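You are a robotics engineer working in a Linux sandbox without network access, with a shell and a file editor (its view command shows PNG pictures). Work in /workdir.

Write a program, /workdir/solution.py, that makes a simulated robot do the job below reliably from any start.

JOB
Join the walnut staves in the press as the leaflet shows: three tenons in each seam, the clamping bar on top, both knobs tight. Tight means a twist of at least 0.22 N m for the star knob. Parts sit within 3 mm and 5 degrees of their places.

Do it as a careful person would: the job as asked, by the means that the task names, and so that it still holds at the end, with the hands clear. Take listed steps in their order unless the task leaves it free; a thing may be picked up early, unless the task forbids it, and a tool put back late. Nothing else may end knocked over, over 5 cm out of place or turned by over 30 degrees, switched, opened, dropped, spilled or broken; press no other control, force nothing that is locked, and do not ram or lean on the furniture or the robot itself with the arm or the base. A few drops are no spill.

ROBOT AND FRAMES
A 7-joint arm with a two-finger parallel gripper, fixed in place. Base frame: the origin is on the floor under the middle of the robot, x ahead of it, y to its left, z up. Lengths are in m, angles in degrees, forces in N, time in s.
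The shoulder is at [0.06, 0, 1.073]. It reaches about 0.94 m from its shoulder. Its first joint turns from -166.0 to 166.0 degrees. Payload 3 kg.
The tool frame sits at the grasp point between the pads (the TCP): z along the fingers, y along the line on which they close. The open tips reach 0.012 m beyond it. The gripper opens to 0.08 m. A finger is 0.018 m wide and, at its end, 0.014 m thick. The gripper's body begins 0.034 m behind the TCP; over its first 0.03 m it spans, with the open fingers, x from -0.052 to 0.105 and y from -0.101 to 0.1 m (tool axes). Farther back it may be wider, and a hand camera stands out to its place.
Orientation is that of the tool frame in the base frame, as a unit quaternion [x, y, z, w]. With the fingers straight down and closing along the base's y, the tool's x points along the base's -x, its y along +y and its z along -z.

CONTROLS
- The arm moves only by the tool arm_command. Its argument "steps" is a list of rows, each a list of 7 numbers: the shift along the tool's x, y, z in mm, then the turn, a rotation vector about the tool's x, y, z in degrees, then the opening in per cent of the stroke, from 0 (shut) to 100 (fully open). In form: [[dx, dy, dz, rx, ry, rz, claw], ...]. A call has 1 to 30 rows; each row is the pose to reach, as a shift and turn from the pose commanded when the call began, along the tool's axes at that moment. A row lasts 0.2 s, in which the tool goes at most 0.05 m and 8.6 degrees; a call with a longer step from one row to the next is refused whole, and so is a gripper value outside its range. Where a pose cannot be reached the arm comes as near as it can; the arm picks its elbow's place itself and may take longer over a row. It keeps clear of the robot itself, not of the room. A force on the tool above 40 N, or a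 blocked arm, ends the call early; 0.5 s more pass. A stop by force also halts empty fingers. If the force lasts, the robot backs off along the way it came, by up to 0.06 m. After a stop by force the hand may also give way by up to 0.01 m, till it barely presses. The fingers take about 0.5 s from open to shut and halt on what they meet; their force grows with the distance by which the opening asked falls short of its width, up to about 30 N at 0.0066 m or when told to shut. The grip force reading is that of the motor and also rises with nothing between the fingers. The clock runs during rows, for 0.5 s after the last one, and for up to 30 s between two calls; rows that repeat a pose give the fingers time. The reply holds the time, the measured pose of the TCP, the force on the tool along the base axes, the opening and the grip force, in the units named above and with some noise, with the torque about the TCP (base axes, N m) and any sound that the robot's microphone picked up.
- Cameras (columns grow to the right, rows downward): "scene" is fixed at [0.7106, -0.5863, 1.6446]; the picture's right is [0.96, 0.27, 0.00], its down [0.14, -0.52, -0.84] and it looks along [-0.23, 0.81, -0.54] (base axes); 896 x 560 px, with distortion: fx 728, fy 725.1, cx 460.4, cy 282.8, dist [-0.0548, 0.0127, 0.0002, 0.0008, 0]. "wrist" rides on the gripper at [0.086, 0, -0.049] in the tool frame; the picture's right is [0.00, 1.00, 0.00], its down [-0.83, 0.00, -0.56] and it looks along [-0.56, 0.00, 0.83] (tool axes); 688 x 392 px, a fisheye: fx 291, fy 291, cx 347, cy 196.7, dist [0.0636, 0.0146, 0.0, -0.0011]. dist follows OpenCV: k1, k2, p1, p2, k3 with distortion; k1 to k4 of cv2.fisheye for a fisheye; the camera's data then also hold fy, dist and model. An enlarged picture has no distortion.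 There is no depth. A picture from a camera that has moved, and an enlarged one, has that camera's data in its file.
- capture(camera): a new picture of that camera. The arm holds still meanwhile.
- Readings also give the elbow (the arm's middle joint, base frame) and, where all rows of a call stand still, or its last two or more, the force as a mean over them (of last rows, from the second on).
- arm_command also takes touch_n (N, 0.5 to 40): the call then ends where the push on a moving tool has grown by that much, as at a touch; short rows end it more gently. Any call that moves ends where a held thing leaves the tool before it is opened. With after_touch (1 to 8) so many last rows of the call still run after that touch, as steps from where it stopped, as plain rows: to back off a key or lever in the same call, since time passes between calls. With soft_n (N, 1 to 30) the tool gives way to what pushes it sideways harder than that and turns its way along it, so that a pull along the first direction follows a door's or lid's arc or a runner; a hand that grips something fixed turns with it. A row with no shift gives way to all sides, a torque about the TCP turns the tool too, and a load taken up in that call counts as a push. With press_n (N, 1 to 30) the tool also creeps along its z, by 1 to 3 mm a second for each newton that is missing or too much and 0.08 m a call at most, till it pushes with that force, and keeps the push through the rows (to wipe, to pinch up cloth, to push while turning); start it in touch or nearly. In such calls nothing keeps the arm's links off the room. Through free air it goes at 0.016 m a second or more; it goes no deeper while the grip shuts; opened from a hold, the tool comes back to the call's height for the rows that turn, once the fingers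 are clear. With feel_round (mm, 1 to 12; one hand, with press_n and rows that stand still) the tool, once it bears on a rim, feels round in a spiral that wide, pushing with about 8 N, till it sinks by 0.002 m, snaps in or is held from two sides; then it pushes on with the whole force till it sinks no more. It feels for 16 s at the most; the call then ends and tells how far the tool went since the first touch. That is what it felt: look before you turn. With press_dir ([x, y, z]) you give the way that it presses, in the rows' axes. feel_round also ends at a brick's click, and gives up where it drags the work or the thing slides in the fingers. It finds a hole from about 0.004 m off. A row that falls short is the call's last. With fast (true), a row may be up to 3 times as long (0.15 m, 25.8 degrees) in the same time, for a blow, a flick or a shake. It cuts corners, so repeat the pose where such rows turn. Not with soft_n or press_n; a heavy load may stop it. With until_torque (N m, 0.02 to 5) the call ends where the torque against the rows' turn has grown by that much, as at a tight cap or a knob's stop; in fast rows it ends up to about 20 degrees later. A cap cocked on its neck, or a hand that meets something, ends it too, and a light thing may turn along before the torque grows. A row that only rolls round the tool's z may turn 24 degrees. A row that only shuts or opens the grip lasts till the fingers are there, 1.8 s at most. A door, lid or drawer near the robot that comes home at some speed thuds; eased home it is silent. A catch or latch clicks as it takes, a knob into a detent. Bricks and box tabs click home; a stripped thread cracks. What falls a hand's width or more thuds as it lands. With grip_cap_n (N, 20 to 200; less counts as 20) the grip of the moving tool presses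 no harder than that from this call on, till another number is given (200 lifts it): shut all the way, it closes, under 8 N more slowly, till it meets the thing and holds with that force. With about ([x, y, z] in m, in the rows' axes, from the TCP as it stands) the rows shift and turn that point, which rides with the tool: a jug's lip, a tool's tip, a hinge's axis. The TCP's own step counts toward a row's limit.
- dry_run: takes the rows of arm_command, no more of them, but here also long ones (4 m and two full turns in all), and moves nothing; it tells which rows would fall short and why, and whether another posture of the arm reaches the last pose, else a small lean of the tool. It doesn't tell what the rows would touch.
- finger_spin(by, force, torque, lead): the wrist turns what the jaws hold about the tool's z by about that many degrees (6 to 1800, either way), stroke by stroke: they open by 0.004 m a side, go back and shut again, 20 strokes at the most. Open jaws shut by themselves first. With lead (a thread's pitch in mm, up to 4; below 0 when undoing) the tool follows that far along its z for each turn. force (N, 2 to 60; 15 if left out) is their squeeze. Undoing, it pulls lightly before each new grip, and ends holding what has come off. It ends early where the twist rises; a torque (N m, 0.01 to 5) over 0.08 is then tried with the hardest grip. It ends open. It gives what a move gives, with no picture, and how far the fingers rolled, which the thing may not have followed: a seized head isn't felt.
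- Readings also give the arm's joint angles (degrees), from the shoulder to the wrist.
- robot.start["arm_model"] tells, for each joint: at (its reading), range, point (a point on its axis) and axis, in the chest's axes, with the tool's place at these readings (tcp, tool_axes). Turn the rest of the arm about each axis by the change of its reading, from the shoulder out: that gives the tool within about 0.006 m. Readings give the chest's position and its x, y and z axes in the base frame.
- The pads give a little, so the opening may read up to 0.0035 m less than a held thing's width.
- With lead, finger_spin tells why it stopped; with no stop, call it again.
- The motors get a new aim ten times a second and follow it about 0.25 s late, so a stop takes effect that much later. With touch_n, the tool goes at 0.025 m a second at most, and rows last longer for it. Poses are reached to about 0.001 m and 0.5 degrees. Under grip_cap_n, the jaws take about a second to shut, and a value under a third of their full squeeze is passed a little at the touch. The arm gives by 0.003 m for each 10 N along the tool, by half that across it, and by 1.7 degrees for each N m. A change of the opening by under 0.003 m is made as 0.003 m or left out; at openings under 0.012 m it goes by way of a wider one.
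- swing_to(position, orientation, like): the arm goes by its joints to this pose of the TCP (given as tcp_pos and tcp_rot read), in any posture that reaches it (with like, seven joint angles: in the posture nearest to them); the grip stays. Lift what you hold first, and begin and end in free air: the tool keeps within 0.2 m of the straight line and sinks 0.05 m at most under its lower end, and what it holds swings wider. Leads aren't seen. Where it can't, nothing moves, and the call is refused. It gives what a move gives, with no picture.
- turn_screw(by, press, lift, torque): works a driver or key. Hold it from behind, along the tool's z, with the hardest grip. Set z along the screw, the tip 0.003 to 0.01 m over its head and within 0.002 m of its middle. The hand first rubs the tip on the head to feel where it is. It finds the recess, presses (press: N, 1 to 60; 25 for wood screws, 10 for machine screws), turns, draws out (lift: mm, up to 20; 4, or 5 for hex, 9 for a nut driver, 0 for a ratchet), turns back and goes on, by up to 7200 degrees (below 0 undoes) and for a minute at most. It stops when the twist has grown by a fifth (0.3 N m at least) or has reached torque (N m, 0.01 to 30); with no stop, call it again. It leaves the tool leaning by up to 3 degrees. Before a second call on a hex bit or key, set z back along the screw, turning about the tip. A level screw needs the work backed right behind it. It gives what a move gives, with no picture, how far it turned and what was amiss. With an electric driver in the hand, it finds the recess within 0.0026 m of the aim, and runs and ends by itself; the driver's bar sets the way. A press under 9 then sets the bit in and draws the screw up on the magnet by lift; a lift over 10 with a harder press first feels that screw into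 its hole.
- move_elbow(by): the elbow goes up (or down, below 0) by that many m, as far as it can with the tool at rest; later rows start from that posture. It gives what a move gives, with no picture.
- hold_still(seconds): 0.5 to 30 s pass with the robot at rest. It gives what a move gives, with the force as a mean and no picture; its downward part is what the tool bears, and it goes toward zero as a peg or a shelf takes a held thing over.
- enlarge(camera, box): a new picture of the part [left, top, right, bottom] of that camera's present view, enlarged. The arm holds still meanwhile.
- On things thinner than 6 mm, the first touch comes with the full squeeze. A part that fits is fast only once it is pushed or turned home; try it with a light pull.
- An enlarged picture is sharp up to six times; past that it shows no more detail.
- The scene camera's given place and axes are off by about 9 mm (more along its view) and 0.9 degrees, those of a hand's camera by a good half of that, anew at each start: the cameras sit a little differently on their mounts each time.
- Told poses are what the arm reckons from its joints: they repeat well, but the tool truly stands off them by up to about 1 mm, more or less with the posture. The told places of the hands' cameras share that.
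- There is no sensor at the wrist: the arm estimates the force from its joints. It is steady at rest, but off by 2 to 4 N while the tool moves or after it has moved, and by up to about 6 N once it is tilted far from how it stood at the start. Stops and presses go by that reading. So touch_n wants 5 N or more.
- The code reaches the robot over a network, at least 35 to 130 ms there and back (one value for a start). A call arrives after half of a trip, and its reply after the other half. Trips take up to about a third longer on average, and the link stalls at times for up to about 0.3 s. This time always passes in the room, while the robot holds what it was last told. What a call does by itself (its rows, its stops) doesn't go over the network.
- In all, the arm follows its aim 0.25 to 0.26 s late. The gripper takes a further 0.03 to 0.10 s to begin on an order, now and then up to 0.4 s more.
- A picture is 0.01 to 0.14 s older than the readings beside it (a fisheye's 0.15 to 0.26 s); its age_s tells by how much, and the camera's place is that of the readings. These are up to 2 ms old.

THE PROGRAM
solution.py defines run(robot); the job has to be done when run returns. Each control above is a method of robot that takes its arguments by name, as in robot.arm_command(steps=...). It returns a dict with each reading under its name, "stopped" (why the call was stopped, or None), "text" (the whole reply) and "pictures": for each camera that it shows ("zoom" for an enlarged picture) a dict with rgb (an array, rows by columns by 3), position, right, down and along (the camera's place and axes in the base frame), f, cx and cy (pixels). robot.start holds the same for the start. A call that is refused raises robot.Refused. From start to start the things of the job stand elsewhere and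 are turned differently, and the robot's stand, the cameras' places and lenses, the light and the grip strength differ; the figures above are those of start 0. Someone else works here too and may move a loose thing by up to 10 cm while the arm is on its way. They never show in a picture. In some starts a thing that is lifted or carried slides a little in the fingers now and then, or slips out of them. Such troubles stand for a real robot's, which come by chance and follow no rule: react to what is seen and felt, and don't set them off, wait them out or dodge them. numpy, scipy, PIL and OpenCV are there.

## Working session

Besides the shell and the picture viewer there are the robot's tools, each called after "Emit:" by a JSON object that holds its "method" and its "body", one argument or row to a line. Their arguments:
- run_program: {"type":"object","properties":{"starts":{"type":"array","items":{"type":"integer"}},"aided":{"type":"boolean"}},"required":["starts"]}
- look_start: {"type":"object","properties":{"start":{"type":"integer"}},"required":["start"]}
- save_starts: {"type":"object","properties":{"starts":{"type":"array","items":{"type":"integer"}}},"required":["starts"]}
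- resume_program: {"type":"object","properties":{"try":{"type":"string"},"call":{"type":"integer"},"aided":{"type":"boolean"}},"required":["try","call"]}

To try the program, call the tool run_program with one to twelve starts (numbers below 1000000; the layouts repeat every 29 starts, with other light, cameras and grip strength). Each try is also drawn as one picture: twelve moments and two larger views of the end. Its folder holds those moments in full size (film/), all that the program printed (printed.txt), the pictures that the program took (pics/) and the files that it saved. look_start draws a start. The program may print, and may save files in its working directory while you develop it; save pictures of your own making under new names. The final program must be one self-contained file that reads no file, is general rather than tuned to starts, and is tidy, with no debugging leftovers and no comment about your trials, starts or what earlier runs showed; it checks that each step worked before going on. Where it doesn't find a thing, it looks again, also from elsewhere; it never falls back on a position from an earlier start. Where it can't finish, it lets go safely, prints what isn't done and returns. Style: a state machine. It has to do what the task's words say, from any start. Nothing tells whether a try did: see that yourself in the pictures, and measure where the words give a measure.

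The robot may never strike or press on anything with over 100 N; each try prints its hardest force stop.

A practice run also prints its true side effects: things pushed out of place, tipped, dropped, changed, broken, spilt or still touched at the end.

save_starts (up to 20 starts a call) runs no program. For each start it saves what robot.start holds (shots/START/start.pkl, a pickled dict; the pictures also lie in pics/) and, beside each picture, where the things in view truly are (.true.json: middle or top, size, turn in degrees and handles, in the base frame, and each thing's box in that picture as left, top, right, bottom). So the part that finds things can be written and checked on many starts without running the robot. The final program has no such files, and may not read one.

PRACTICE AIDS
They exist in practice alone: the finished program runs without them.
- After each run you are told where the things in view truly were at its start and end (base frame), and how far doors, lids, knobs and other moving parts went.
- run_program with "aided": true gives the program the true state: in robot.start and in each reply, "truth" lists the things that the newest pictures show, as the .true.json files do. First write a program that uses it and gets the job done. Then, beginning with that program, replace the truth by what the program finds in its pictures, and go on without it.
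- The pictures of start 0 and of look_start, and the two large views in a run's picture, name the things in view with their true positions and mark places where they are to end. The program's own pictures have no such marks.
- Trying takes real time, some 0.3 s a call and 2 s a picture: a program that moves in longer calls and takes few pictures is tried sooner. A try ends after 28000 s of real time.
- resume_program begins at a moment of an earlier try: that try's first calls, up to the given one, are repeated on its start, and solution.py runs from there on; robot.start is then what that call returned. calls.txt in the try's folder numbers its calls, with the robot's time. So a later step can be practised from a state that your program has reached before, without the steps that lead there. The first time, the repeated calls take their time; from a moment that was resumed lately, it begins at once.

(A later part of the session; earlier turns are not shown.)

```bash
cd /workdir; ls; ls dev | head -80; wc -l src/*.py; cat src/80_job.py
```

```text
build.sh
dev
pics
runs
shots
solution.py
src
start0
view
__pycache__
base0.py
both.sh
cal.py
col.py
common.py
dbg.py
devmore.py
devrun.py
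dims.py
drops.json
drops_022.json
ed.py
exp1.py
exp2.py
exp3.py
layouts.pkl
layouts.py
layouts2.py
leaf.py
lg
m0.pkl
meas0.py
meas1.py
meas2.py
meas3.py
mkres.sh
mo.py
mont.py
rec.py
rec2.pkl
show1.py
show2.py
show3.py
slides.py
snap.py
sol.py
solution_031.py
src_v1
src_v2
src_v3
src_v4
src_v5
src_v6
stats.py
stats2.py
stub.py
stub_bar.py
t_col.py
t_col2.py
t_fall.py
t_fall_dbg.py
t_fallen.py
t_flat.py
t_hand.py
t_hand2.py
t_hand3.py
t_load.py
t_patch.py
t_plan.py
t_side.py
t_snapfall.py
t_survey.py
t_why.py
    19 src/00_head.py
    79 src/10_geometry.py
    97 src/20_shapes.py
   134 src/25_parts.py
   300 src/30_vision.py
   252 src/40_arm.py
    82 src/45_room.py
    42 src/50_eyes.py
   105 src/55_find.py
   370 src/60_bench.py
   163 src/65_grips.py
   332 src/70_plan.py
   295 src/75_look.py
   401 src/80_job.py
  2671 total
# ---------------------------------------------------------------- the job

SEAT_PUSH, DRAG_PUSH = 15.0, 6.0
SEATED, TRUE_ENOUGH = 2.5 * MM, 1.8 * MM
SAFE_HEIGHT = 1.08
THREAD_PITCH = 1.25 * MM
SPIN_TWIST, ENOUGH_TWIST, AMPLE_TWIST = 0.3, 0.33, 0.45
MOST_MISSES, MOST_DEAD_ENDS, MOST_TROUBLES, MOST_STATES = 3, 3, 30, 500


class Job:
    """The state machine. Each state is a method that does one thing, checks it and returns the next state."""

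    def __init__(self, robot):
        self.robot = robot
        self.arm = Arm(robot)
        self.eyes = Eyes(robot, self.arm)
        self.bench = self.planner = self.lookout = self.errand = self.seat_pose = None
        self.troubles = self.misses = self.dead_ends = 0
        self.tight = False

    def run(self, state):
        ways_out = {self.give_up: self.retire, self.retire: None}
        for count in itertools.count():
            spent = count > MOST_STATES or self.troubles > MOST_TROUBLES or self.dead_ends >= MOST_DEAD_ENDS
            if spent and state not in ways_out:
                state = self.give_up
            try:
                state = state()
            except Exception as trouble:
                print(f"Trouble in state {state.__name__}: {trouble}")
                self.troubles += 1
                state = ways_out.get(state, self.recover)
            if state is None:
                return self.report()

    def go(self, goal, swivel=0.0):
        self.arm.travel(self.planner.route(self.arm, goal, swivel))

    # ------------------------------------------------------------ finding things

    def calibrate(self):
        press, view = find_press(self.arm, self.eyes)
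        planner = Planner(self.arm.chain, Bench(press, self.arm.chain.shoulder))
        lookout = Lookout(self.arm, self.eyes, planner)
        lookout.calibrate(view)
        self.bench, self.planner, self.lookout = planner.bench, planner, lookout
        return self.survey

    def survey(self):
        self.lookout.survey()
        return self.choose

    def choose(self):
        self.bench.shunned.clear()
        if len(self.bench.built) == len(STEPS):
            return self.tighten
        self.errand = self.planner.next_errand()
        if not self.errand:
            self.dead_ends += 1
            kind = STEPS[len(self.bench.built)][0]
            parts = [part for part in self.bench.loose if part.kind is kind]
            for part in parts:
                self.bench.forget(part)
            raise Trouble(f"no {kind.name} is " + ("within the hand's reach" if parts else "to be found"))
        self.dead_ends = 0
        return self.approach

    # ------------------------------------------------------------ taking a part

    def approach(self):
        part, grip = self.errand.part, self.errand.grip
        above = grip.way_up(part.pose)[-1]
        self.arm.opening = grip.opening
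        plain = part.kind in PLAIN and self.errand.way == SEAT
        views = self.lookout.end_views(part, heading_of(above)) if plain else []
        self.go(above, self.errand.swivel)
        if not self.lookout.confirm(part, views):
            return self.look_again
        return self.grasp if self.planner.still_takes(self.errand) else self.choose

    def look_again(self):
        """The part is not as it was thought to be: it may lie there in some other way."""
        part = self.errand.part
        self.bench.forget(part)
        self.troubles += 1
        return self.choose if self.lookout.look_at(part.kind, part.middle()[:3, 3]) else self.survey

    def grasp(self):
        arm, part, grip = self.arm, self.errand.part, self.errand.grip
        tool, _, over, *_ = grip.way_up(part.pose)
        self.planner.failed.append(tool)
        if (arm.feel_down(over, tool, grip.feel) if grip.feel else arm.touch(over, tool)) > 2.5 * MM:
            raise Trouble(f"something is in the way of the grip on the {part.kind.name}")
        if grip.feel:
            arm.move(raised(arm.pose, 1 * MM))
        arm.set_opening(0.0, rows=3)
        if not grip.holds(arm.width):
            arm.set_opening(grip.opening)
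            self.bench.forget(part)
            raise Trouble(f"the fingers missed the {part.kind.name}")
        self.planner.failed.pop()
        self.bench.take(part, arm.pose @ inverse(grip.lean))
        self.misses = 0
        return {SLIDE: self.slide, DRAG: self.drag}.get(self.errand.way, self.lift)

    def check_grip(self):
        if not self.errand.grip.holds(self.arm.width):
            raise Trouble(f"the {self.bench.held.kind.name} has left the fingers")

    def lift(self):
        self.arm.move(raised(self.arm.pose, 0.03), rest=2, stride=0.015)
        return self.check_load

    def check_load(self):
        self.check_grip()
        self.lookout.measure_load()
        return self.carry

    def carry(self):
        """Takes the part to its seat or its new place. One that will not seat is set down, to be taken afresh."""
        errand = self.errand
        if self.misses >= MOST_MISSES and errand.way == SEAT:
            errand.way, errand.goal = CARRY, None
        self.arm.travel(self.planner.delivery(errand, self.arm))
        self.seat_pose = errand.goal
        self.check_grip()
        return self.aim if errand.way == SEAT else self.set_down

    # ------------------------------------------------------------ moving a part on the bench

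    def slide(self):
        tool = self.errand.goal @ inverse(self.bench.held.pose)
        self.arm.touch(raised(self.arm.pose, SLIDE_LIFT), raised(tool, SLIDE_LIFT), tool, force=12.0)
        self.let_go(self.bench.loose)
        return self.choose

    def drag(self):
        arm, part = self.arm, self.bench.held
        self.bench.held = None
        goal = shift(*(self.errand.goal - arm.pose @ part.pose)[:2, 3]) @ arm.pose
        arm.press(DRAG_PUSH, -UP)
        arm.follow(straight(arm.pose, at_height(goal, arm.pose[2, 3]), 0.006), press_n=DRAG_PUSH, press_dir=arm.own(-UP))
        arm.move(raised(arm.pose, LOOK_HEIGHT[part.kind]), stride=0.03)
        return self.survey

    def set_down(self):
        part = self.bench.held
        self.lookout.measure_load()
        tool = self.errand.goal @ inverse(part.pose)
        if self.arm.feel_down(raised(tool, 0.03), tool, 4 * MM) > 4 * MM:
            self.bench.shunned.append(Body(part.shape, self.errand.goal))
            raise Trouble(f"the place for the {part.kind.name} is not free")
        self.let_go(self.bench.loose)
        return self.check_stance if self.errand.way == TURN or lean_of(self.errand.goal) > 5 else self.choose

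    def check_stance(self):
        """A tenon, or a long part on its end, is measured for the next grip. Any other turned part is found afresh."""
        part = self.errand.part
        if part.kind is TENON or part.kind.is_long and abs(part.pose[2, 0]) > 0.9:
            part.sightings = self.lookout.close_views(part.kind, part.middle()[:3, 3])
            if part.sightings and self.lookout.confirm(part, []):
                return self.choose
        self.bench.forget(part)
        return self.survey

    def let_go(self, among):
        """Opens the fingers and draws the hand up to where it sees the part."""
        arm, part = self.arm, self.bench.held
        self.bench.put(arm.pose, among)
        arm.set_opening(arm.width + 0.014, rows=3)
        arm.move(raised(arm.pose, clear_height(part.kind, part.pose)), rest=3, stride=0.03)

    # ------------------------------------------------------------ seating a part

    def aim(self):
        """Measures the part in the hand, and its seat if the same picture shows that."""
        arm, bench, part = self.arm, self.bench, self.bench.held
        seat = bench.local(self.errand.goal)
        support, place = (bench.press, np.eye(4)) if part.kind in (BAR, KNOB) else bench.support()
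        if part.kind is TENON:
            view = self.lookout.measure_load(box_points(self.errand.goal @ shift(z=-TENON_OUT), (0.05, 0.02, 0.005)))
            support = Body(support.shape, support.pose.copy())
            refine({support: (support.pose.copy(), (1 * MM, 1 * MM, 0.5 * MM, 0.1, 0.1, 0.2))}, [view],
                   bench.in_view(bench.support()[0]))
        elif part.kind is KNOB:
            views, tool = [], arm.pose
            for roll in (90, 0):
                arm.roll(twist_of(inverse(arm.pose) @ tool @ turn(z=roll))[5], rest=3)
                views.append(self.lookout.measure_load(box_points(self.errand.goal @ shift(z=-0.025), (0.012, 0.012, 0.015))))
            support = Body(support.shape, support.pose.copy())
            refine({support: (support.pose.copy(), (2 * MM, 2 * MM, 1 * MM, 0.01, 0.01, 0.01))}, views, [part])
        else:
            self.lookout.measure_load()
            seat = shift(-np.clip(bench.local(support.pose)[0, 3], -0.5 * MM, 0.5 * MM)) @ seat
        if abs(wrap(yaw_of(bench.local(support.pose)))) > 90:
            place = place @ turn(z=180)
        self.seat_pose = support.pose @ inverse(place) @ seat
        return self.seat

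    def seat(self):
        arm, part = self.arm, self.bench.held
        tool, depth = self.seat_pose @ inverse(part.pose), SEAT_DEPTH[part.kind]
        room = Room(arm.chain, self.bench.obstacles(), leeway=LEEWAY)
        if not room.admits(column_over(tool, depth), arm.width, gap=-2 * MM, swivel=arm.swivel):
            self.misses += 1
            return self.carry
        arm.move(raised(tool, depth + HOVER), rest=3)
        trials = (0, 3, -3, 6, -6, 9, -9) if part.kind in PLAIN else (0,)
        if not any(self.lower(shift(*along * MM * self.seat_pose[:3, 0]) @ tool) for along in trials):
            if part.kind not in PLAIN:
                arm.press(10.0, -UP, feel_round=3)
            self.check_grip()
            if arm.pose[2, 3] > tool[2, 3] + (2 * SEATED if part.kind is TENON else SEATED):
                raise Trouble(f"the {part.kind.name} does not go down into its seat")
        if part.kind is KNOB:
            return self.run_down
        self.let_go(self.bench.built)
        return self.check_seat

    def lower(self, tool):
        """Lowers the held part from just above its seat and presses it home; tells whether the tool has got down."""
        arm, kind = self.arm, self.bench.held.kind
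        above = raised(tool, SEAT_DEPTH[kind] + 0.5 * HOVER)
        if arm.pose[2, 3] < above[2, 3]:
            arm.move(at_height(arm.pose, above[2, 3]), stride=0.01)
        arm.touch(above, raised(tool, -3 * MM))
        self.check_grip()
        if arm.pose[2, 3] > tool[2, 3] + SEATED / 2:
            arm.press(6.0 if kind is KNOB else SEAT_PUSH, -UP, rows=12)
            self.check_grip()
        return arm.pose[2, 3] < tool[2, 3] + SEATED

    def check_seat(self):
        """Staves with mortises are known by what is measured here, the other parts by their seats.

        Before the panel grows higher, the bench is looked over for things that have been moved.
        """
        bench, part = self.bench, self.bench.built[-1]
        if not self.lookout.measure_built(part, self.seat_pose):
            bench.built.pop()
            bench.loose += [part] if part.sightings else []
            raise Trouble(f"the {part.kind.name} does not sit in its place")
        if part.kind not in (FIRST_STAVE, INNER_STAVE):
            part.pose = self.seat_pose
        if part.kind is LAST_STAVE:
            self.lookout.measure_ends(part)
        if part.kind in STAVES and abs(bench.local(part.pose)[0, 3]) > TRUE_ENOUGH and self.misses < MOST_MISSES:
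            return self.true_up
        return self.survey if STEPS[len(bench.built)][0] in STAVES else self.choose

    def true_up(self):
        """Takes hold of a seated stave again, and shifts it along the press to its place."""
        arm, bench, stave = self.arm, self.bench, self.bench.built[-1]
        self.misses += 1
        tool, back = stave.pose @ self.errand.grip.hold, shift(*-bench.local(stave.pose)[0, 3] * bench.press.pose[:3, 0])
        swivel = Room(arm.chain, bench.obstacles(stave), leeway=LEEWAY).swivel_for([tool], arm.width, gap=-2 * MM)
        if swivel is not None:
            self.go(raised(tool, LOOK_HEIGHT[stave.kind]), swivel)
            if arm.touch(raised(tool, 0.04), tool) < 2.5 * MM:
                opening = arm.opening
                arm.set_opening(0.0, rows=3)
                arm.touch(back @ arm.pose, force=15.0)
                arm.set_opening(opening, rows=3)
                self.seat_pose = back @ stave.pose
            arm.move(raised(arm.pose, LOOK_HEIGHT[stave.kind]), rest=3, stride=0.03)
        return self.check_seat

    # ------------------------------------------------------------ the knobs

    def run_down(self):
        """Starts a knob on its thread, tries it with a light pull, and spins it down till it is a turn short of the bar."""
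        arm, bench = self.arm, self.bench
        arm.roll(120)
        self.check_grip()
        tool = arm.pose
        if arm.touch(raised(tool, 6 * MM), force=7.0) < 2 * MM:
            raise Trouble("the knob has not taken the thread")
        arm.move(tool)
        bench.put(tool, bench.built)
        knob = bench.built[-1]
        gap = (STEPS[-1][1] - STEPS[BAR_STEP][1])[2, 3] - KNOB_HEIGHT - THREAD_PITCH * 4 / 3
        for _ in range(2):
            if self.spin(180 * gap / THREAD_PITCH):
                break
        knob.pose = raised(knob.pose, arm.pose[2, 3] - tool[2, 3])
        self.leave_knob()
        return self.check_knob

    def spin(self, angle):
        """Spins the knob between the fingers; tells whether its twist has risen to the tight one."""
        self.arm.note(self.robot.finger_spin(by=angle, force=20, torque=SPIN_TWIST, lead=THREAD_PITCH / MM))
        self.arm.opening = KNOB_CLEAR
        if self.arm.stopped and "twist" not in self.arm.stopped:
            raise Trouble(f"the knob does not spin: {self.arm.stopped}")
        return bool(self.arm.stopped)

    def leave_knob(self):
        self.arm.set_opening(KNOB_CLEAR)
        self.arm.move(raised(self.arm.pose, LOOK_HEIGHT[KNOB]), rest=3, stride=0.03)

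    def check_knob(self):
        bench, knob = self.bench, self.bench.built[-1]
        if not self.lookout.measure_knob(knob, STEPS[len(bench.built) - 1][1]):
            bench.built.pop()
            raise Trouble("the knob is not on its rod")
        return self.choose

    def reach_knob(self, knob):
        """Brings the open fingers round a knob on its rod, square to two pairs of its lobes."""
        self.arm.opening = KNOB_CLEAR
        tool, swivel = self.planner.spin_grip(knob)
        self.go(raised(tool, LOOK_HEIGHT[KNOB]), swivel)
        if not self.lookout.measure_knob(knob, self.bench.local(knob.pose)):
            raise Trouble("the knob cannot be made out on its rod")
        tool, swivel = self.planner.spin_grip(knob)
        if self.arm.touch(raised(tool, 0.03), tool) > 2.5 * MM:
            raise Trouble("something is in the way of the knob")

    def tighten(self):
        """Spins both knobs on, till their twist rises."""
        for knob in self.bench.built[:BAR_STEP:-1]:
            self.reach_knob(knob)
            rose = any(self.spin(1080) for _ in range(3))
            self.leave_knob()
            if not rose:
                raise Trouble("the knob does not get tight")
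        return self.prove

    def prove(self):
        """Gives each knob a last slow bit of a turn, and reads the twist that this takes."""
        arm = self.arm
        for knob in self.bench.built[BAR_STEP + 1:]:
            self.reach_knob(knob)
            unloaded = np.mean([arm.twist_after(angle) for angle in (-2, -2, 2, 2)])
            arm.set_opening(0.0, rows=3)
            twists = []
            while len(twists) < 14 and not (len(twists) > 2 and np.median(twists[-3:]) > AMPLE_TWIST):
                twists.append(arm.twist_after(2.0) - unloaded)
            self.leave_knob()
            if np.median(sorted(twists)[-5:]) < ENOUGH_TWIST:
                return self.tighten
        self.tight = True
        return self.retire

    # ------------------------------------------------------------ troubles and the end

    def recover(self):
        """Draws the hand out of whatever happened, and goes on with the part or looks at the bench anew."""
        arm, bench = self.arm, self.bench
        if not bench:
            return self.calibrate
        part = bench.held
        if part and self.errand.grip.holds(arm.width):
            self.misses += 1
            if arm.pose[2, 3] < SAFE_HEIGHT:
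                arm.touch(raised(arm.pose, SEAT_DEPTH[part.kind] + 2 * HOVER), force=15.0)
            return self.check_load
        if part and self.errand.way == SEAT and self.is_in_seat(arm.pose @ part.pose):
            self.let_go(bench.built)
            part.pose = self.seat_pose = self.errand.goal
            return self.check_knob if part.kind is KNOB else self.check_seat
        bench.held = None
        arm.set_opening(max(arm.opening, arm.width + 0.01))
        if arm.pose[2, 3] < SAFE_HEIGHT:
            arm.touch(raised(arm.pose, 0.05), force=15.0)
        return self.survey

    def is_in_seat(self, pose):
        """Whether a part at a pose has come so far into its seat that it is guided by it."""
        offset = (pose - self.errand.goal)[:3, 3]
        return np.linalg.norm(offset[:2]) < 0.01 and offset[2] < SEAT_DEPTH[self.errand.part.kind]

    def give_up(self):
        """Sets down what the hand holds, on a free place if the hand can get to one."""
        if self.bench and self.bench.held:
            self.misses = MOST_MISSES
            try:
                self.carry()
            finally:
                self.arm.touch(at_height(self.arm.pose, TABLE), force=6.0)
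                self.let_go(self.bench.loose)
        return self.retire if self.bench else None

    def retire(self):
        """Takes the hand clear of the work."""
        chain = self.arm.chain
        bearing = chain.polar(self.bench.press.pose[:3, 3])[0]
        self.go(upright(*chain.from_polar(bearing, 0.38, 1.17), bearing + 180) @ FINGERS_DOWN)
        return None

    def report(self):
        left = [kind.name for kind, _ in STEPS[len(self.bench.built) if self.bench else 0:]]
        if left:
            print("Not fitted:", ", ".join(left))
        print("The panel is joined and both knobs are tight." if self.tight else "The knobs are not tight.")


def run(robot):
    job = Job(robot)
    job.run(job.calibrate)
```

```bash
cd /workdir; cat src/40_arm.py src/45_room.py
```

```text
# ---------------------------------------------------------------- the arm


class Trouble(Exception):
    """A step did not work out; the state machine decides what follows."""


STRIDE, TOUCH_STRIDE, CREEP_STRIDE, TURN_STRIDE = 44 * MM, 5 * MM, 1.2 * MM, 7.6
LEEWAY = 3.0

# Up to a hub; on through poses of the tool, with the elbow up, or through postures; down to the goal with a swivel.
Route = collections.namedtuple("Route", "hub poses postures goal swivel")


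def paced(path, stride):
    """Poses along a path (a function of 0 to 1), at most a stride apart, that start and end gently."""
    shares = np.linspace(0, 1, 13)
    marks = [path(share) for share in shares]
    steps = np.array([twist_of(inverse(a) @ b) for a, b in zip(marks, marks[1:])])
    cost = np.maximum(np.linalg.norm(steps[:, :3], axis=1) / stride, np.linalg.norm(steps[:, 3:], axis=1) / TURN_STRIDE)
    spent = np.r_[0, np.cumsum(cost + 1e-6)]
    for count in itertools.count(1):
        pace = np.minimum(1, (np.minimum(np.arange(count), np.arange(count)[::-1]) + 0.8) / 2.4)
        if pace.sum() >= spent[-1]:
            return [path(share) for share in np.interp(np.cumsum(pace) / pace.sum() * spent[-1], spent, shares)]


def straight(start, goal, stride=STRIDE):
    twist = twist_of(inverse(start) @ goal)
    return paced(lambda share: start @ from_twist(twist * share), stride)


class Chain:
    """The arm's kinematics, for postures with the elbow up. The swivel, the third joint's angle, sets it aside."""

    LIMIT_MARGIN = np.array([5, 5, 5, 1.5, 5, 5, 4])
    LEAST_BEND = 46.0
    FREE = [0, 1, 3, 4, 5, 6]

    def __init__(self, start):
        model = start["arm_model"]
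        chest = shift(*start["chest position"])
        chest[:3, :3] = np.array(start["chest axes"]).T
        self.at = np.array(model["at"], float)
        self.low, self.high = np.array(model["range"], float).T + [self.LIMIT_MARGIN, -self.LIMIT_MARGIN]
        self.low[3] = self.LEAST_BEND
        self.point = apply(chest, model["point"])
        self.axis = unit(model["axis"]) @ chest[:3, :3].T
        tool = shift(*model["tcp"])
        tool[:3, :3] = Rotation.from_matrix(np.array(model["tool_axes"]).T).as_matrix()
        self.tool = chest @ tool
        self.shoulder = self.point[0]

    def place(self, joints):
        """The tool's pose, and each joint's point and axis."""
        turns = Rotation.from_rotvec(self.axis * (joints - self.at)[:, None], degrees=True).as_matrix()
        pose, points, axes = np.eye(4), np.zeros((7, 3)), np.zeros((7, 3))
        for k in range(7):
            points[k], axes[k] = pose[:3, :3] @ self.point[k] + pose[:3, 3], pose[:3, :3] @ self.axis[k]
            link = np.eye(4)
            link[:3, :3], link[:3, 3] = turns[k], self.point[k] - turns[k] @ self.point[k]
            pose = pose @ link
        return pose @ self.tool, points, axes

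    def polar(self, point):
        """A point's bearing from the shoulder, its distance from it on the level, and its height."""
        x, y = point[:2] - self.shoulder[:2]
        return np.array([math.degrees(math.atan2(y, x)), math.hypot(x, y), point[2]])

    def from_polar(self, bearing, distance, height):
        return np.array([self.shoulder[0] + distance * math.cos(math.radians(bearing)),
                         self.shoulder[1] + distance * math.sin(math.radians(bearing)), height])

    def may_reach(self, pose):
        """A quick test of the wrist's distance from the shoulder."""
        crown = pose[:3, 3] - 0.21 * pose[:3, 2] - self.shoulder
        along = crown @ pose[:3, 2]
        return math.hypot(*crown[:2]) > 0.15 and math.hypot(math.sqrt(crown @ crown - along ** 2) - 0.088, along) < 0.715

    def solve(self, pose, swivel=0.0, leeway=0.0):
        """The joint angles for a tool pose, or None if it is out of comfortable reach."""
        roll, low, high = self.roll(pose), self.low - leeway, self.high + np.minimum(leeway, self.LIMIT_MARGIN)
        if not (self.may_reach(pose) and low[6] + 6 < roll < high[6] - 6):
            return None
        bearing, distance, _ = self.polar(pose[:3, 3] - 0.21 * pose[:3, 2])
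        joints = np.array([bearing - 0.7 * swivel, 150 * (distance - 0.5), swivel, 205 - 165 * distance, 0, 55, roll])
        for _ in range(14):
            tool, points, axes = self.place(joints)
            error = np.r_[pose[:3, 3] - tool[:3, 3], 0.3 * Rotation.from_matrix(pose[:3, :3] @ tool[:3, :3].T).as_rotvec()]
            if np.linalg.norm(error) < 1 * MM:
                wrist_may_flip = abs(joints[4]) > 70 and joints[5] < 15
                return joints if np.all((joints >= low) & (joints <= high)) and not wrist_may_flip else None
            slope = np.hstack([np.cross(axes, tool[:3, 3] - points), 0.3 * axes])[self.FREE]
            step = np.degrees(np.linalg.solve(slope @ slope.T + 1e-4 * np.eye(6), slope @ error))
            joints[self.FREE] += step * min(1.0, 25 / np.abs(step).max())
        return None

    def roll(self, pose):
        """Roughly the angle of the last joint at a tool pose."""
        return wrap(self.polar(pose[:3, 3] - 0.21 * pose[:3, 2])[0] - heading_of(pose) + 225) - 45

    def sweep(self, start, goal, round_shoulder=False):
        """A way on which the hand turns in the sense that its last joint allows."""
        first, last = self.polar(start[:3, 3]), self.polar(goal[:3, 3])
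        estimate = last[0] - first[0] - (self.roll(goal) - self.roll(start))
        spin = estimate + wrap(heading_of(goal) - heading_of(start) - estimate)
        tilt = twist_of(inverse(start) @ turn(z=-spin) @ goal)[3:]

        def path(share):
            pose = turn(z=spin * share) @ start @ turn(*(tilt * share))
            pose[:3, 3] = (self.from_polar(*(first + (last - first) * share)) if round_shoulder
                           else start[:3, 3] + (goal[:3, 3] - start[:3, 3]) * share)
            return pose

        return paced(path, STRIDE)

    def limbs(self, joints):
        """Balls (x, y, z, radius) that fill the wrist and the forearm."""
        tool, points, axes = self.place(joints)
        elbow, wrist, sideways = points[3], points[5], axes[5]
        flange, crown = apply(tool, [(0, 0, -0.13), (0, 0, -0.25)])
        capsules = [(flange, crown, 0.047), ((flange + 2 * crown) / 3, wrist, 0.052),
                    (wrist, wrist + 0.085 * sideways, 0.055),
                    (wrist + 0.08 * sideways, wrist - 0.22 * axes[4] + 0.03 * sideways, 0.045),
                    (wrist - 0.22 * axes[4], elbow, 0.065)]
        return np.vstack([np.column_stack([np.linspace(start, end, 6), np.full(6, radius)]) for start, end, radius in capsules])


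class Arm:
    """Moves the tool to poses of the base frame and keeps the newest readings."""

    FULL_OPENING = 0.08
    ROWS = 30
    SWIVEL_LEAD = 1.05

    def __init__(self, robot):
        self.robot = robot
        self.chain = Chain(robot.start)
        self.note(robot.start)
        self.opening, self.swivel = self.width, 0.0

    def note(self, reply):
        self.pose = shift(*reply["tcp_pos"])
        self.pose[:3, :3] = Rotation.from_quat(reply["tcp_rot"]).as_matrix()
        self.joints = np.array(reply["joint angles"], float)
        self.width, self.moment = reply["width"], np.array(reply["moment"], float)
        self.stopped = reply["stopped"]

    def command(self, moves, **options):
        """One call, through poses given in the tool's frame as it stands."""
        claw = 100 * min(max(self.opening / self.FULL_OPENING, 0.0), 1.0)
        rows = [[*(twist[:3] / MM), *twist[3:], claw] for twist in map(twist_of, moves)]
        self.note(self.robot.arm_command(steps=np.round(rows, 3).tolist(), **options))

    def follow(self, poses, rest=0, **options):
        """Goes through the poses, one to a row, and rests for some rows. Tells whether it came to the end."""
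        poses = [self.pose, *poses, *[poses[-1]] * rest]
        while len(poses) > 1:
            back = inverse(poses[0])
            moves = [back @ pose for pose in poses[1:self.ROWS + 1]]
            moves = list(itertools.takewhile(lambda move: np.trace(move[:3, :3]) > -0.9, moves))
            self.command(moves, **options)
            if self.stopped:
                return False
            poses = poses[len(moves):]
        return True

    def move(self, *goals, rest=0, stride=STRIDE):
        """Straight moves through free air."""
        legs = zip([self.pose, *goals], goals)
        self.run_freely([pose for start, goal in legs for pose in straight(start, goal, stride)], rest)

    def touch(self, *goals, force=8.0, last_stride=TOUCH_STRIDE):
        """Slow straight moves that end at a touch. Tells how far from the last goal the tool has stayed."""
        legs = zip([self.pose, *goals], goals, [TOUCH_STRIDE] * (len(goals) - 1) + [last_stride])
        self.follow([pose for leg in legs for pose in straight(*leg)], rest=2, touch_n=force)
        return np.linalg.norm(self.pose[:3, 3] - goals[-1][:3, 3])

    def feel_down(self, over, level, depth):
        """Comes down by way of one pose to another, and creeps on below that till it touches. Tells how far it stays above."""
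        self.touch(over, raised(level, depth), raised(level, -depth), force=6.0, last_stride=CREEP_STRIDE)
        return self.pose[2, 3] - level[2, 3]

    def own(self, way):
        """A direction of the base frame along the tool's axes."""
        return (way @ self.pose[:3, :3]).tolist()

    def press(self, force, way, rows=5, **options):
        """Pushes with a force along a direction of the base frame."""
        self.command([np.eye(4)] * rows, press_n=force, press_dir=self.own(way), **options)

    def roll(self, angle, **options):
        """Turns the hand about its own axis. Tells whether it came to the end."""
        angles = np.linspace(0, angle, 1 + math.ceil(abs(angle) / 23))[1:]
        return self.follow([self.pose @ turn(z=part) for part in angles], **options)

    def twist_after(self, angle):
        """Rolls the hand by a small angle; gives the torque that then stands against a forward roll."""
        self.command([turn(z=angle)] * 3)
        return -self.moment @ self.pose[:3, 2]

    def travel(self, route):
        if not route:
            raise Trouble("there is no free way for the hand")
        if self.swivel:
            self.climb(route.hub, self.swivel)
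            if route.poses:
                self.set_elbow(0.0)
        self.run_freely([*straight(self.pose, route.hub), *route.poses])
        for joints in route.postures:
            self.swing(self.chain.place(joints)[0], joints)
        self.climb(route.goal, route.swivel, rest=3)

    def swing(self, pose, joints):
        self.note(self.robot.swing_to(position=pose[:3, 3].tolist(), like=joints.tolist(),
                                      orientation=Rotation.from_matrix(pose[:3, :3]).as_quat().tolist()))

    def climb(self, goal, swivel, rest=0):
        """Goes straight to a goal. An elbow that is set aside drifts back meanwhile, so it is set anew on the way."""
        start = self.pose
        way = twist_of(inverse(start) @ goal)
        pieces = 1 + int(np.linalg.norm(way[:3]) / 0.07) * bool(swivel)
        self.set_elbow(swivel)
        for piece in range(1, pieces + 1):
            self.move(start @ from_twist(way * piece / pieces), rest=rest * (piece == pieces))
            if swivel:
                self.set_elbow(swivel)

    def set_elbow(self, swivel):
        """Brings the elbow to where the planner reckons with it, in steps so small that the tool stays."""
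        self.swivel, chain, pose = swivel, self.chain, self.pose
        swivel *= self.SWIVEL_LEAD
        joints = chain.solve(pose, swivel, LEEWAY)
        if joints is None or np.linalg.norm(chain.place(joints)[1][3] - chain.place(self.joints)[1][3]) < 0.025:
            return
        stray = np.linalg.norm(chain.place((joints + self.joints) / 2)[0][:3, 3] - pose[:3, 3])
        for step in np.linspace(self.joints[2], swivel, 1 + math.ceil(math.sqrt(stray / 0.005)))[1:]:
            like = chain.solve(pose, step, LEEWAY)
            if like is not None:
                self.swing(pose, like)

    def run_freely(self, poses, rest=0):
        if not self.follow(poses, rest):
            raise Trouble(f"the arm was stopped: {self.stopped}")

    def rest(self, rows=2):
        if rows:
            self.command([np.eye(4)] * rows)

    def set_opening(self, opening, rows=2):
        self.opening = opening
        self.rest(rows)
# ---------------------------------------------------------------- keeping clear

HAND_MARGIN, LIMB_MARGIN = 3 * MM, 8 * MM
SWIVELS = (0.0, 25.0, -25.0, 50.0, -50.0, 70.0, -70.0)


class Blocks:
    """Boxes at any angle, made from pairs of a pose and boxes (low, high) in its frame."""

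    def __init__(self, placed):
        self.centre = np.vstack([apply(pose, boxes.mean(axis=1)) for pose, boxes in placed])
        self.half = np.vstack([(boxes[:, 1] - boxes[:, 0]) / 2 for _, boxes in placed])
        self.axes = np.vstack([np.tile(pose[:3, :3], (len(boxes), 1, 1)) for pose, boxes in placed])

    def gaps_to_points(self, points):
        """For each point, the distance to the nearest box."""
        local = np.einsum("mki,nmk->nmi", self.axes, points[:, None] - self.centre)
        return np.linalg.norm(np.maximum(np.abs(local) - self.half, 0), axis=2).min(axis=1)

    def gaps_to_boxes(self, pose, boxes):
        """For each box in the pose's frame, the gap to the nearest box along the best separating axis."""
        mine, theirs = (boxes[:, 1] - boxes[:, 0])[:, None] / 2, self.half
        turned = pose[:3, :3].T @ self.axes
        size = np.abs(turned)
        apart = apply(inverse(pose), self.centre) - boxes.mean(axis=1)[:, None]
        my_faces = np.abs(apart) - mine - np.einsum("mij,mj->mi", size, theirs)
        their_faces = np.abs(np.einsum("nmi,mij->nmj", apart, turned)) - theirs - np.einsum("ni,mij->nmj", mine[:, 0], size)
        one, two = [1, 2, 0], [2, 0, 1]
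        edges = (np.abs(apart[..., two, None] * turned[:, one] - apart[..., one, None] * turned[:, two])
                 - mine[..., one, None] * size[:, two] - mine[..., two, None] * size[:, one]
                 - theirs[:, None, one] * size[..., two] - theirs[:, None, two] * size[..., one])
        length = np.sqrt(np.maximum(1 - turned ** 2, 0))
        edges = np.where(length > 0.05, edges / np.maximum(length, 0.05), -1.0)
        return np.maximum(np.maximum(my_faces, their_faces).max(axis=2), edges.max(axis=(2, 3))).min(axis=1)


class Room:
    """Tells whether the arm, with what it holds, keeps clear of some bodies, by a share of the usual margins.

    Leeway lets the joints come nearer to their stops, so that a plan stays feasible while it is carried out.
    """

    def __init__(self, chain, bodies, margins=1.0, leeway=0.0):
        self.chain, self.leeway = chain, leeway
        self.hand_margin, self.limb_margin = margins * HAND_MARGIN, margins * LIMB_MARGIN
        self.blocks = Blocks([(body.pose, body.shape.bulk) for body in bodies])

    def joints(self, tool, swivel):
        return self.chain.solve(tool, swivel, self.leeway)

    def hand_gap(self, tool, opening):
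        """The room that is left round the hand; the fingers need less of it than its body."""
        gaps = self.blocks.gaps_to_boxes(tool, np.vstack([hand_blocks(opening), HAND_EXTRAS]))
        return min(gaps[1:-len(HAND_EXTRAS)].min(), min(gaps[0], *gaps[-len(HAND_EXTRAS):]) - self.hand_margin)

    def body_gap(self, pose, shape):
        return self.blocks.gaps_to_boxes(pose, shape.bulk).min()

    def limb_gap(self, joints):
        """The room that is left round the wrist and the forearm; negative for a pose out of reach, which has no joints."""
        if joints is None:
            return -1.0
        balls = self.chain.limbs(joints)
        return (self.blocks.gaps_to_points(balls[:, :3]) - balls[:, 3]).min() - self.limb_margin

    def fits_hand(self, tool, opening, load, gap):
        return self.hand_gap(tool, opening) >= gap and (load is None or self.body_gap(tool @ load.pose, load.shape) >= gap)

    def fits_posture(self, joints, opening, load, gap):
        return self.fits_hand(self.chain.place(joints)[0], opening, load, gap) and self.limb_gap(joints) >= gap

    def swivel_for(self, tools, opening, load=None, gap=0.5 * MM, swivels=SWIVELS):
        """A swivel with which all the tool poses are in reach and leave the gap (one, or one for each); else None."""
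        tests = list(zip(tools, np.broadcast_to(gap, len(tools))))
        if all(self.fits_hand(tool, opening, load, gap) for tool, gap in tests):
            for swivel in swivels:
                if all(self.limb_gap(self.joints(tool, swivel)) >= min(gap, 5 * MM) for tool, gap in tests):
                    return swivel
        return None

    def admits(self, tools, opening, load=None, gap=0.5 * MM, swivel=0.0):
        return self.swivel_for(tools, opening, load, gap, (swivel,)) is not None
```

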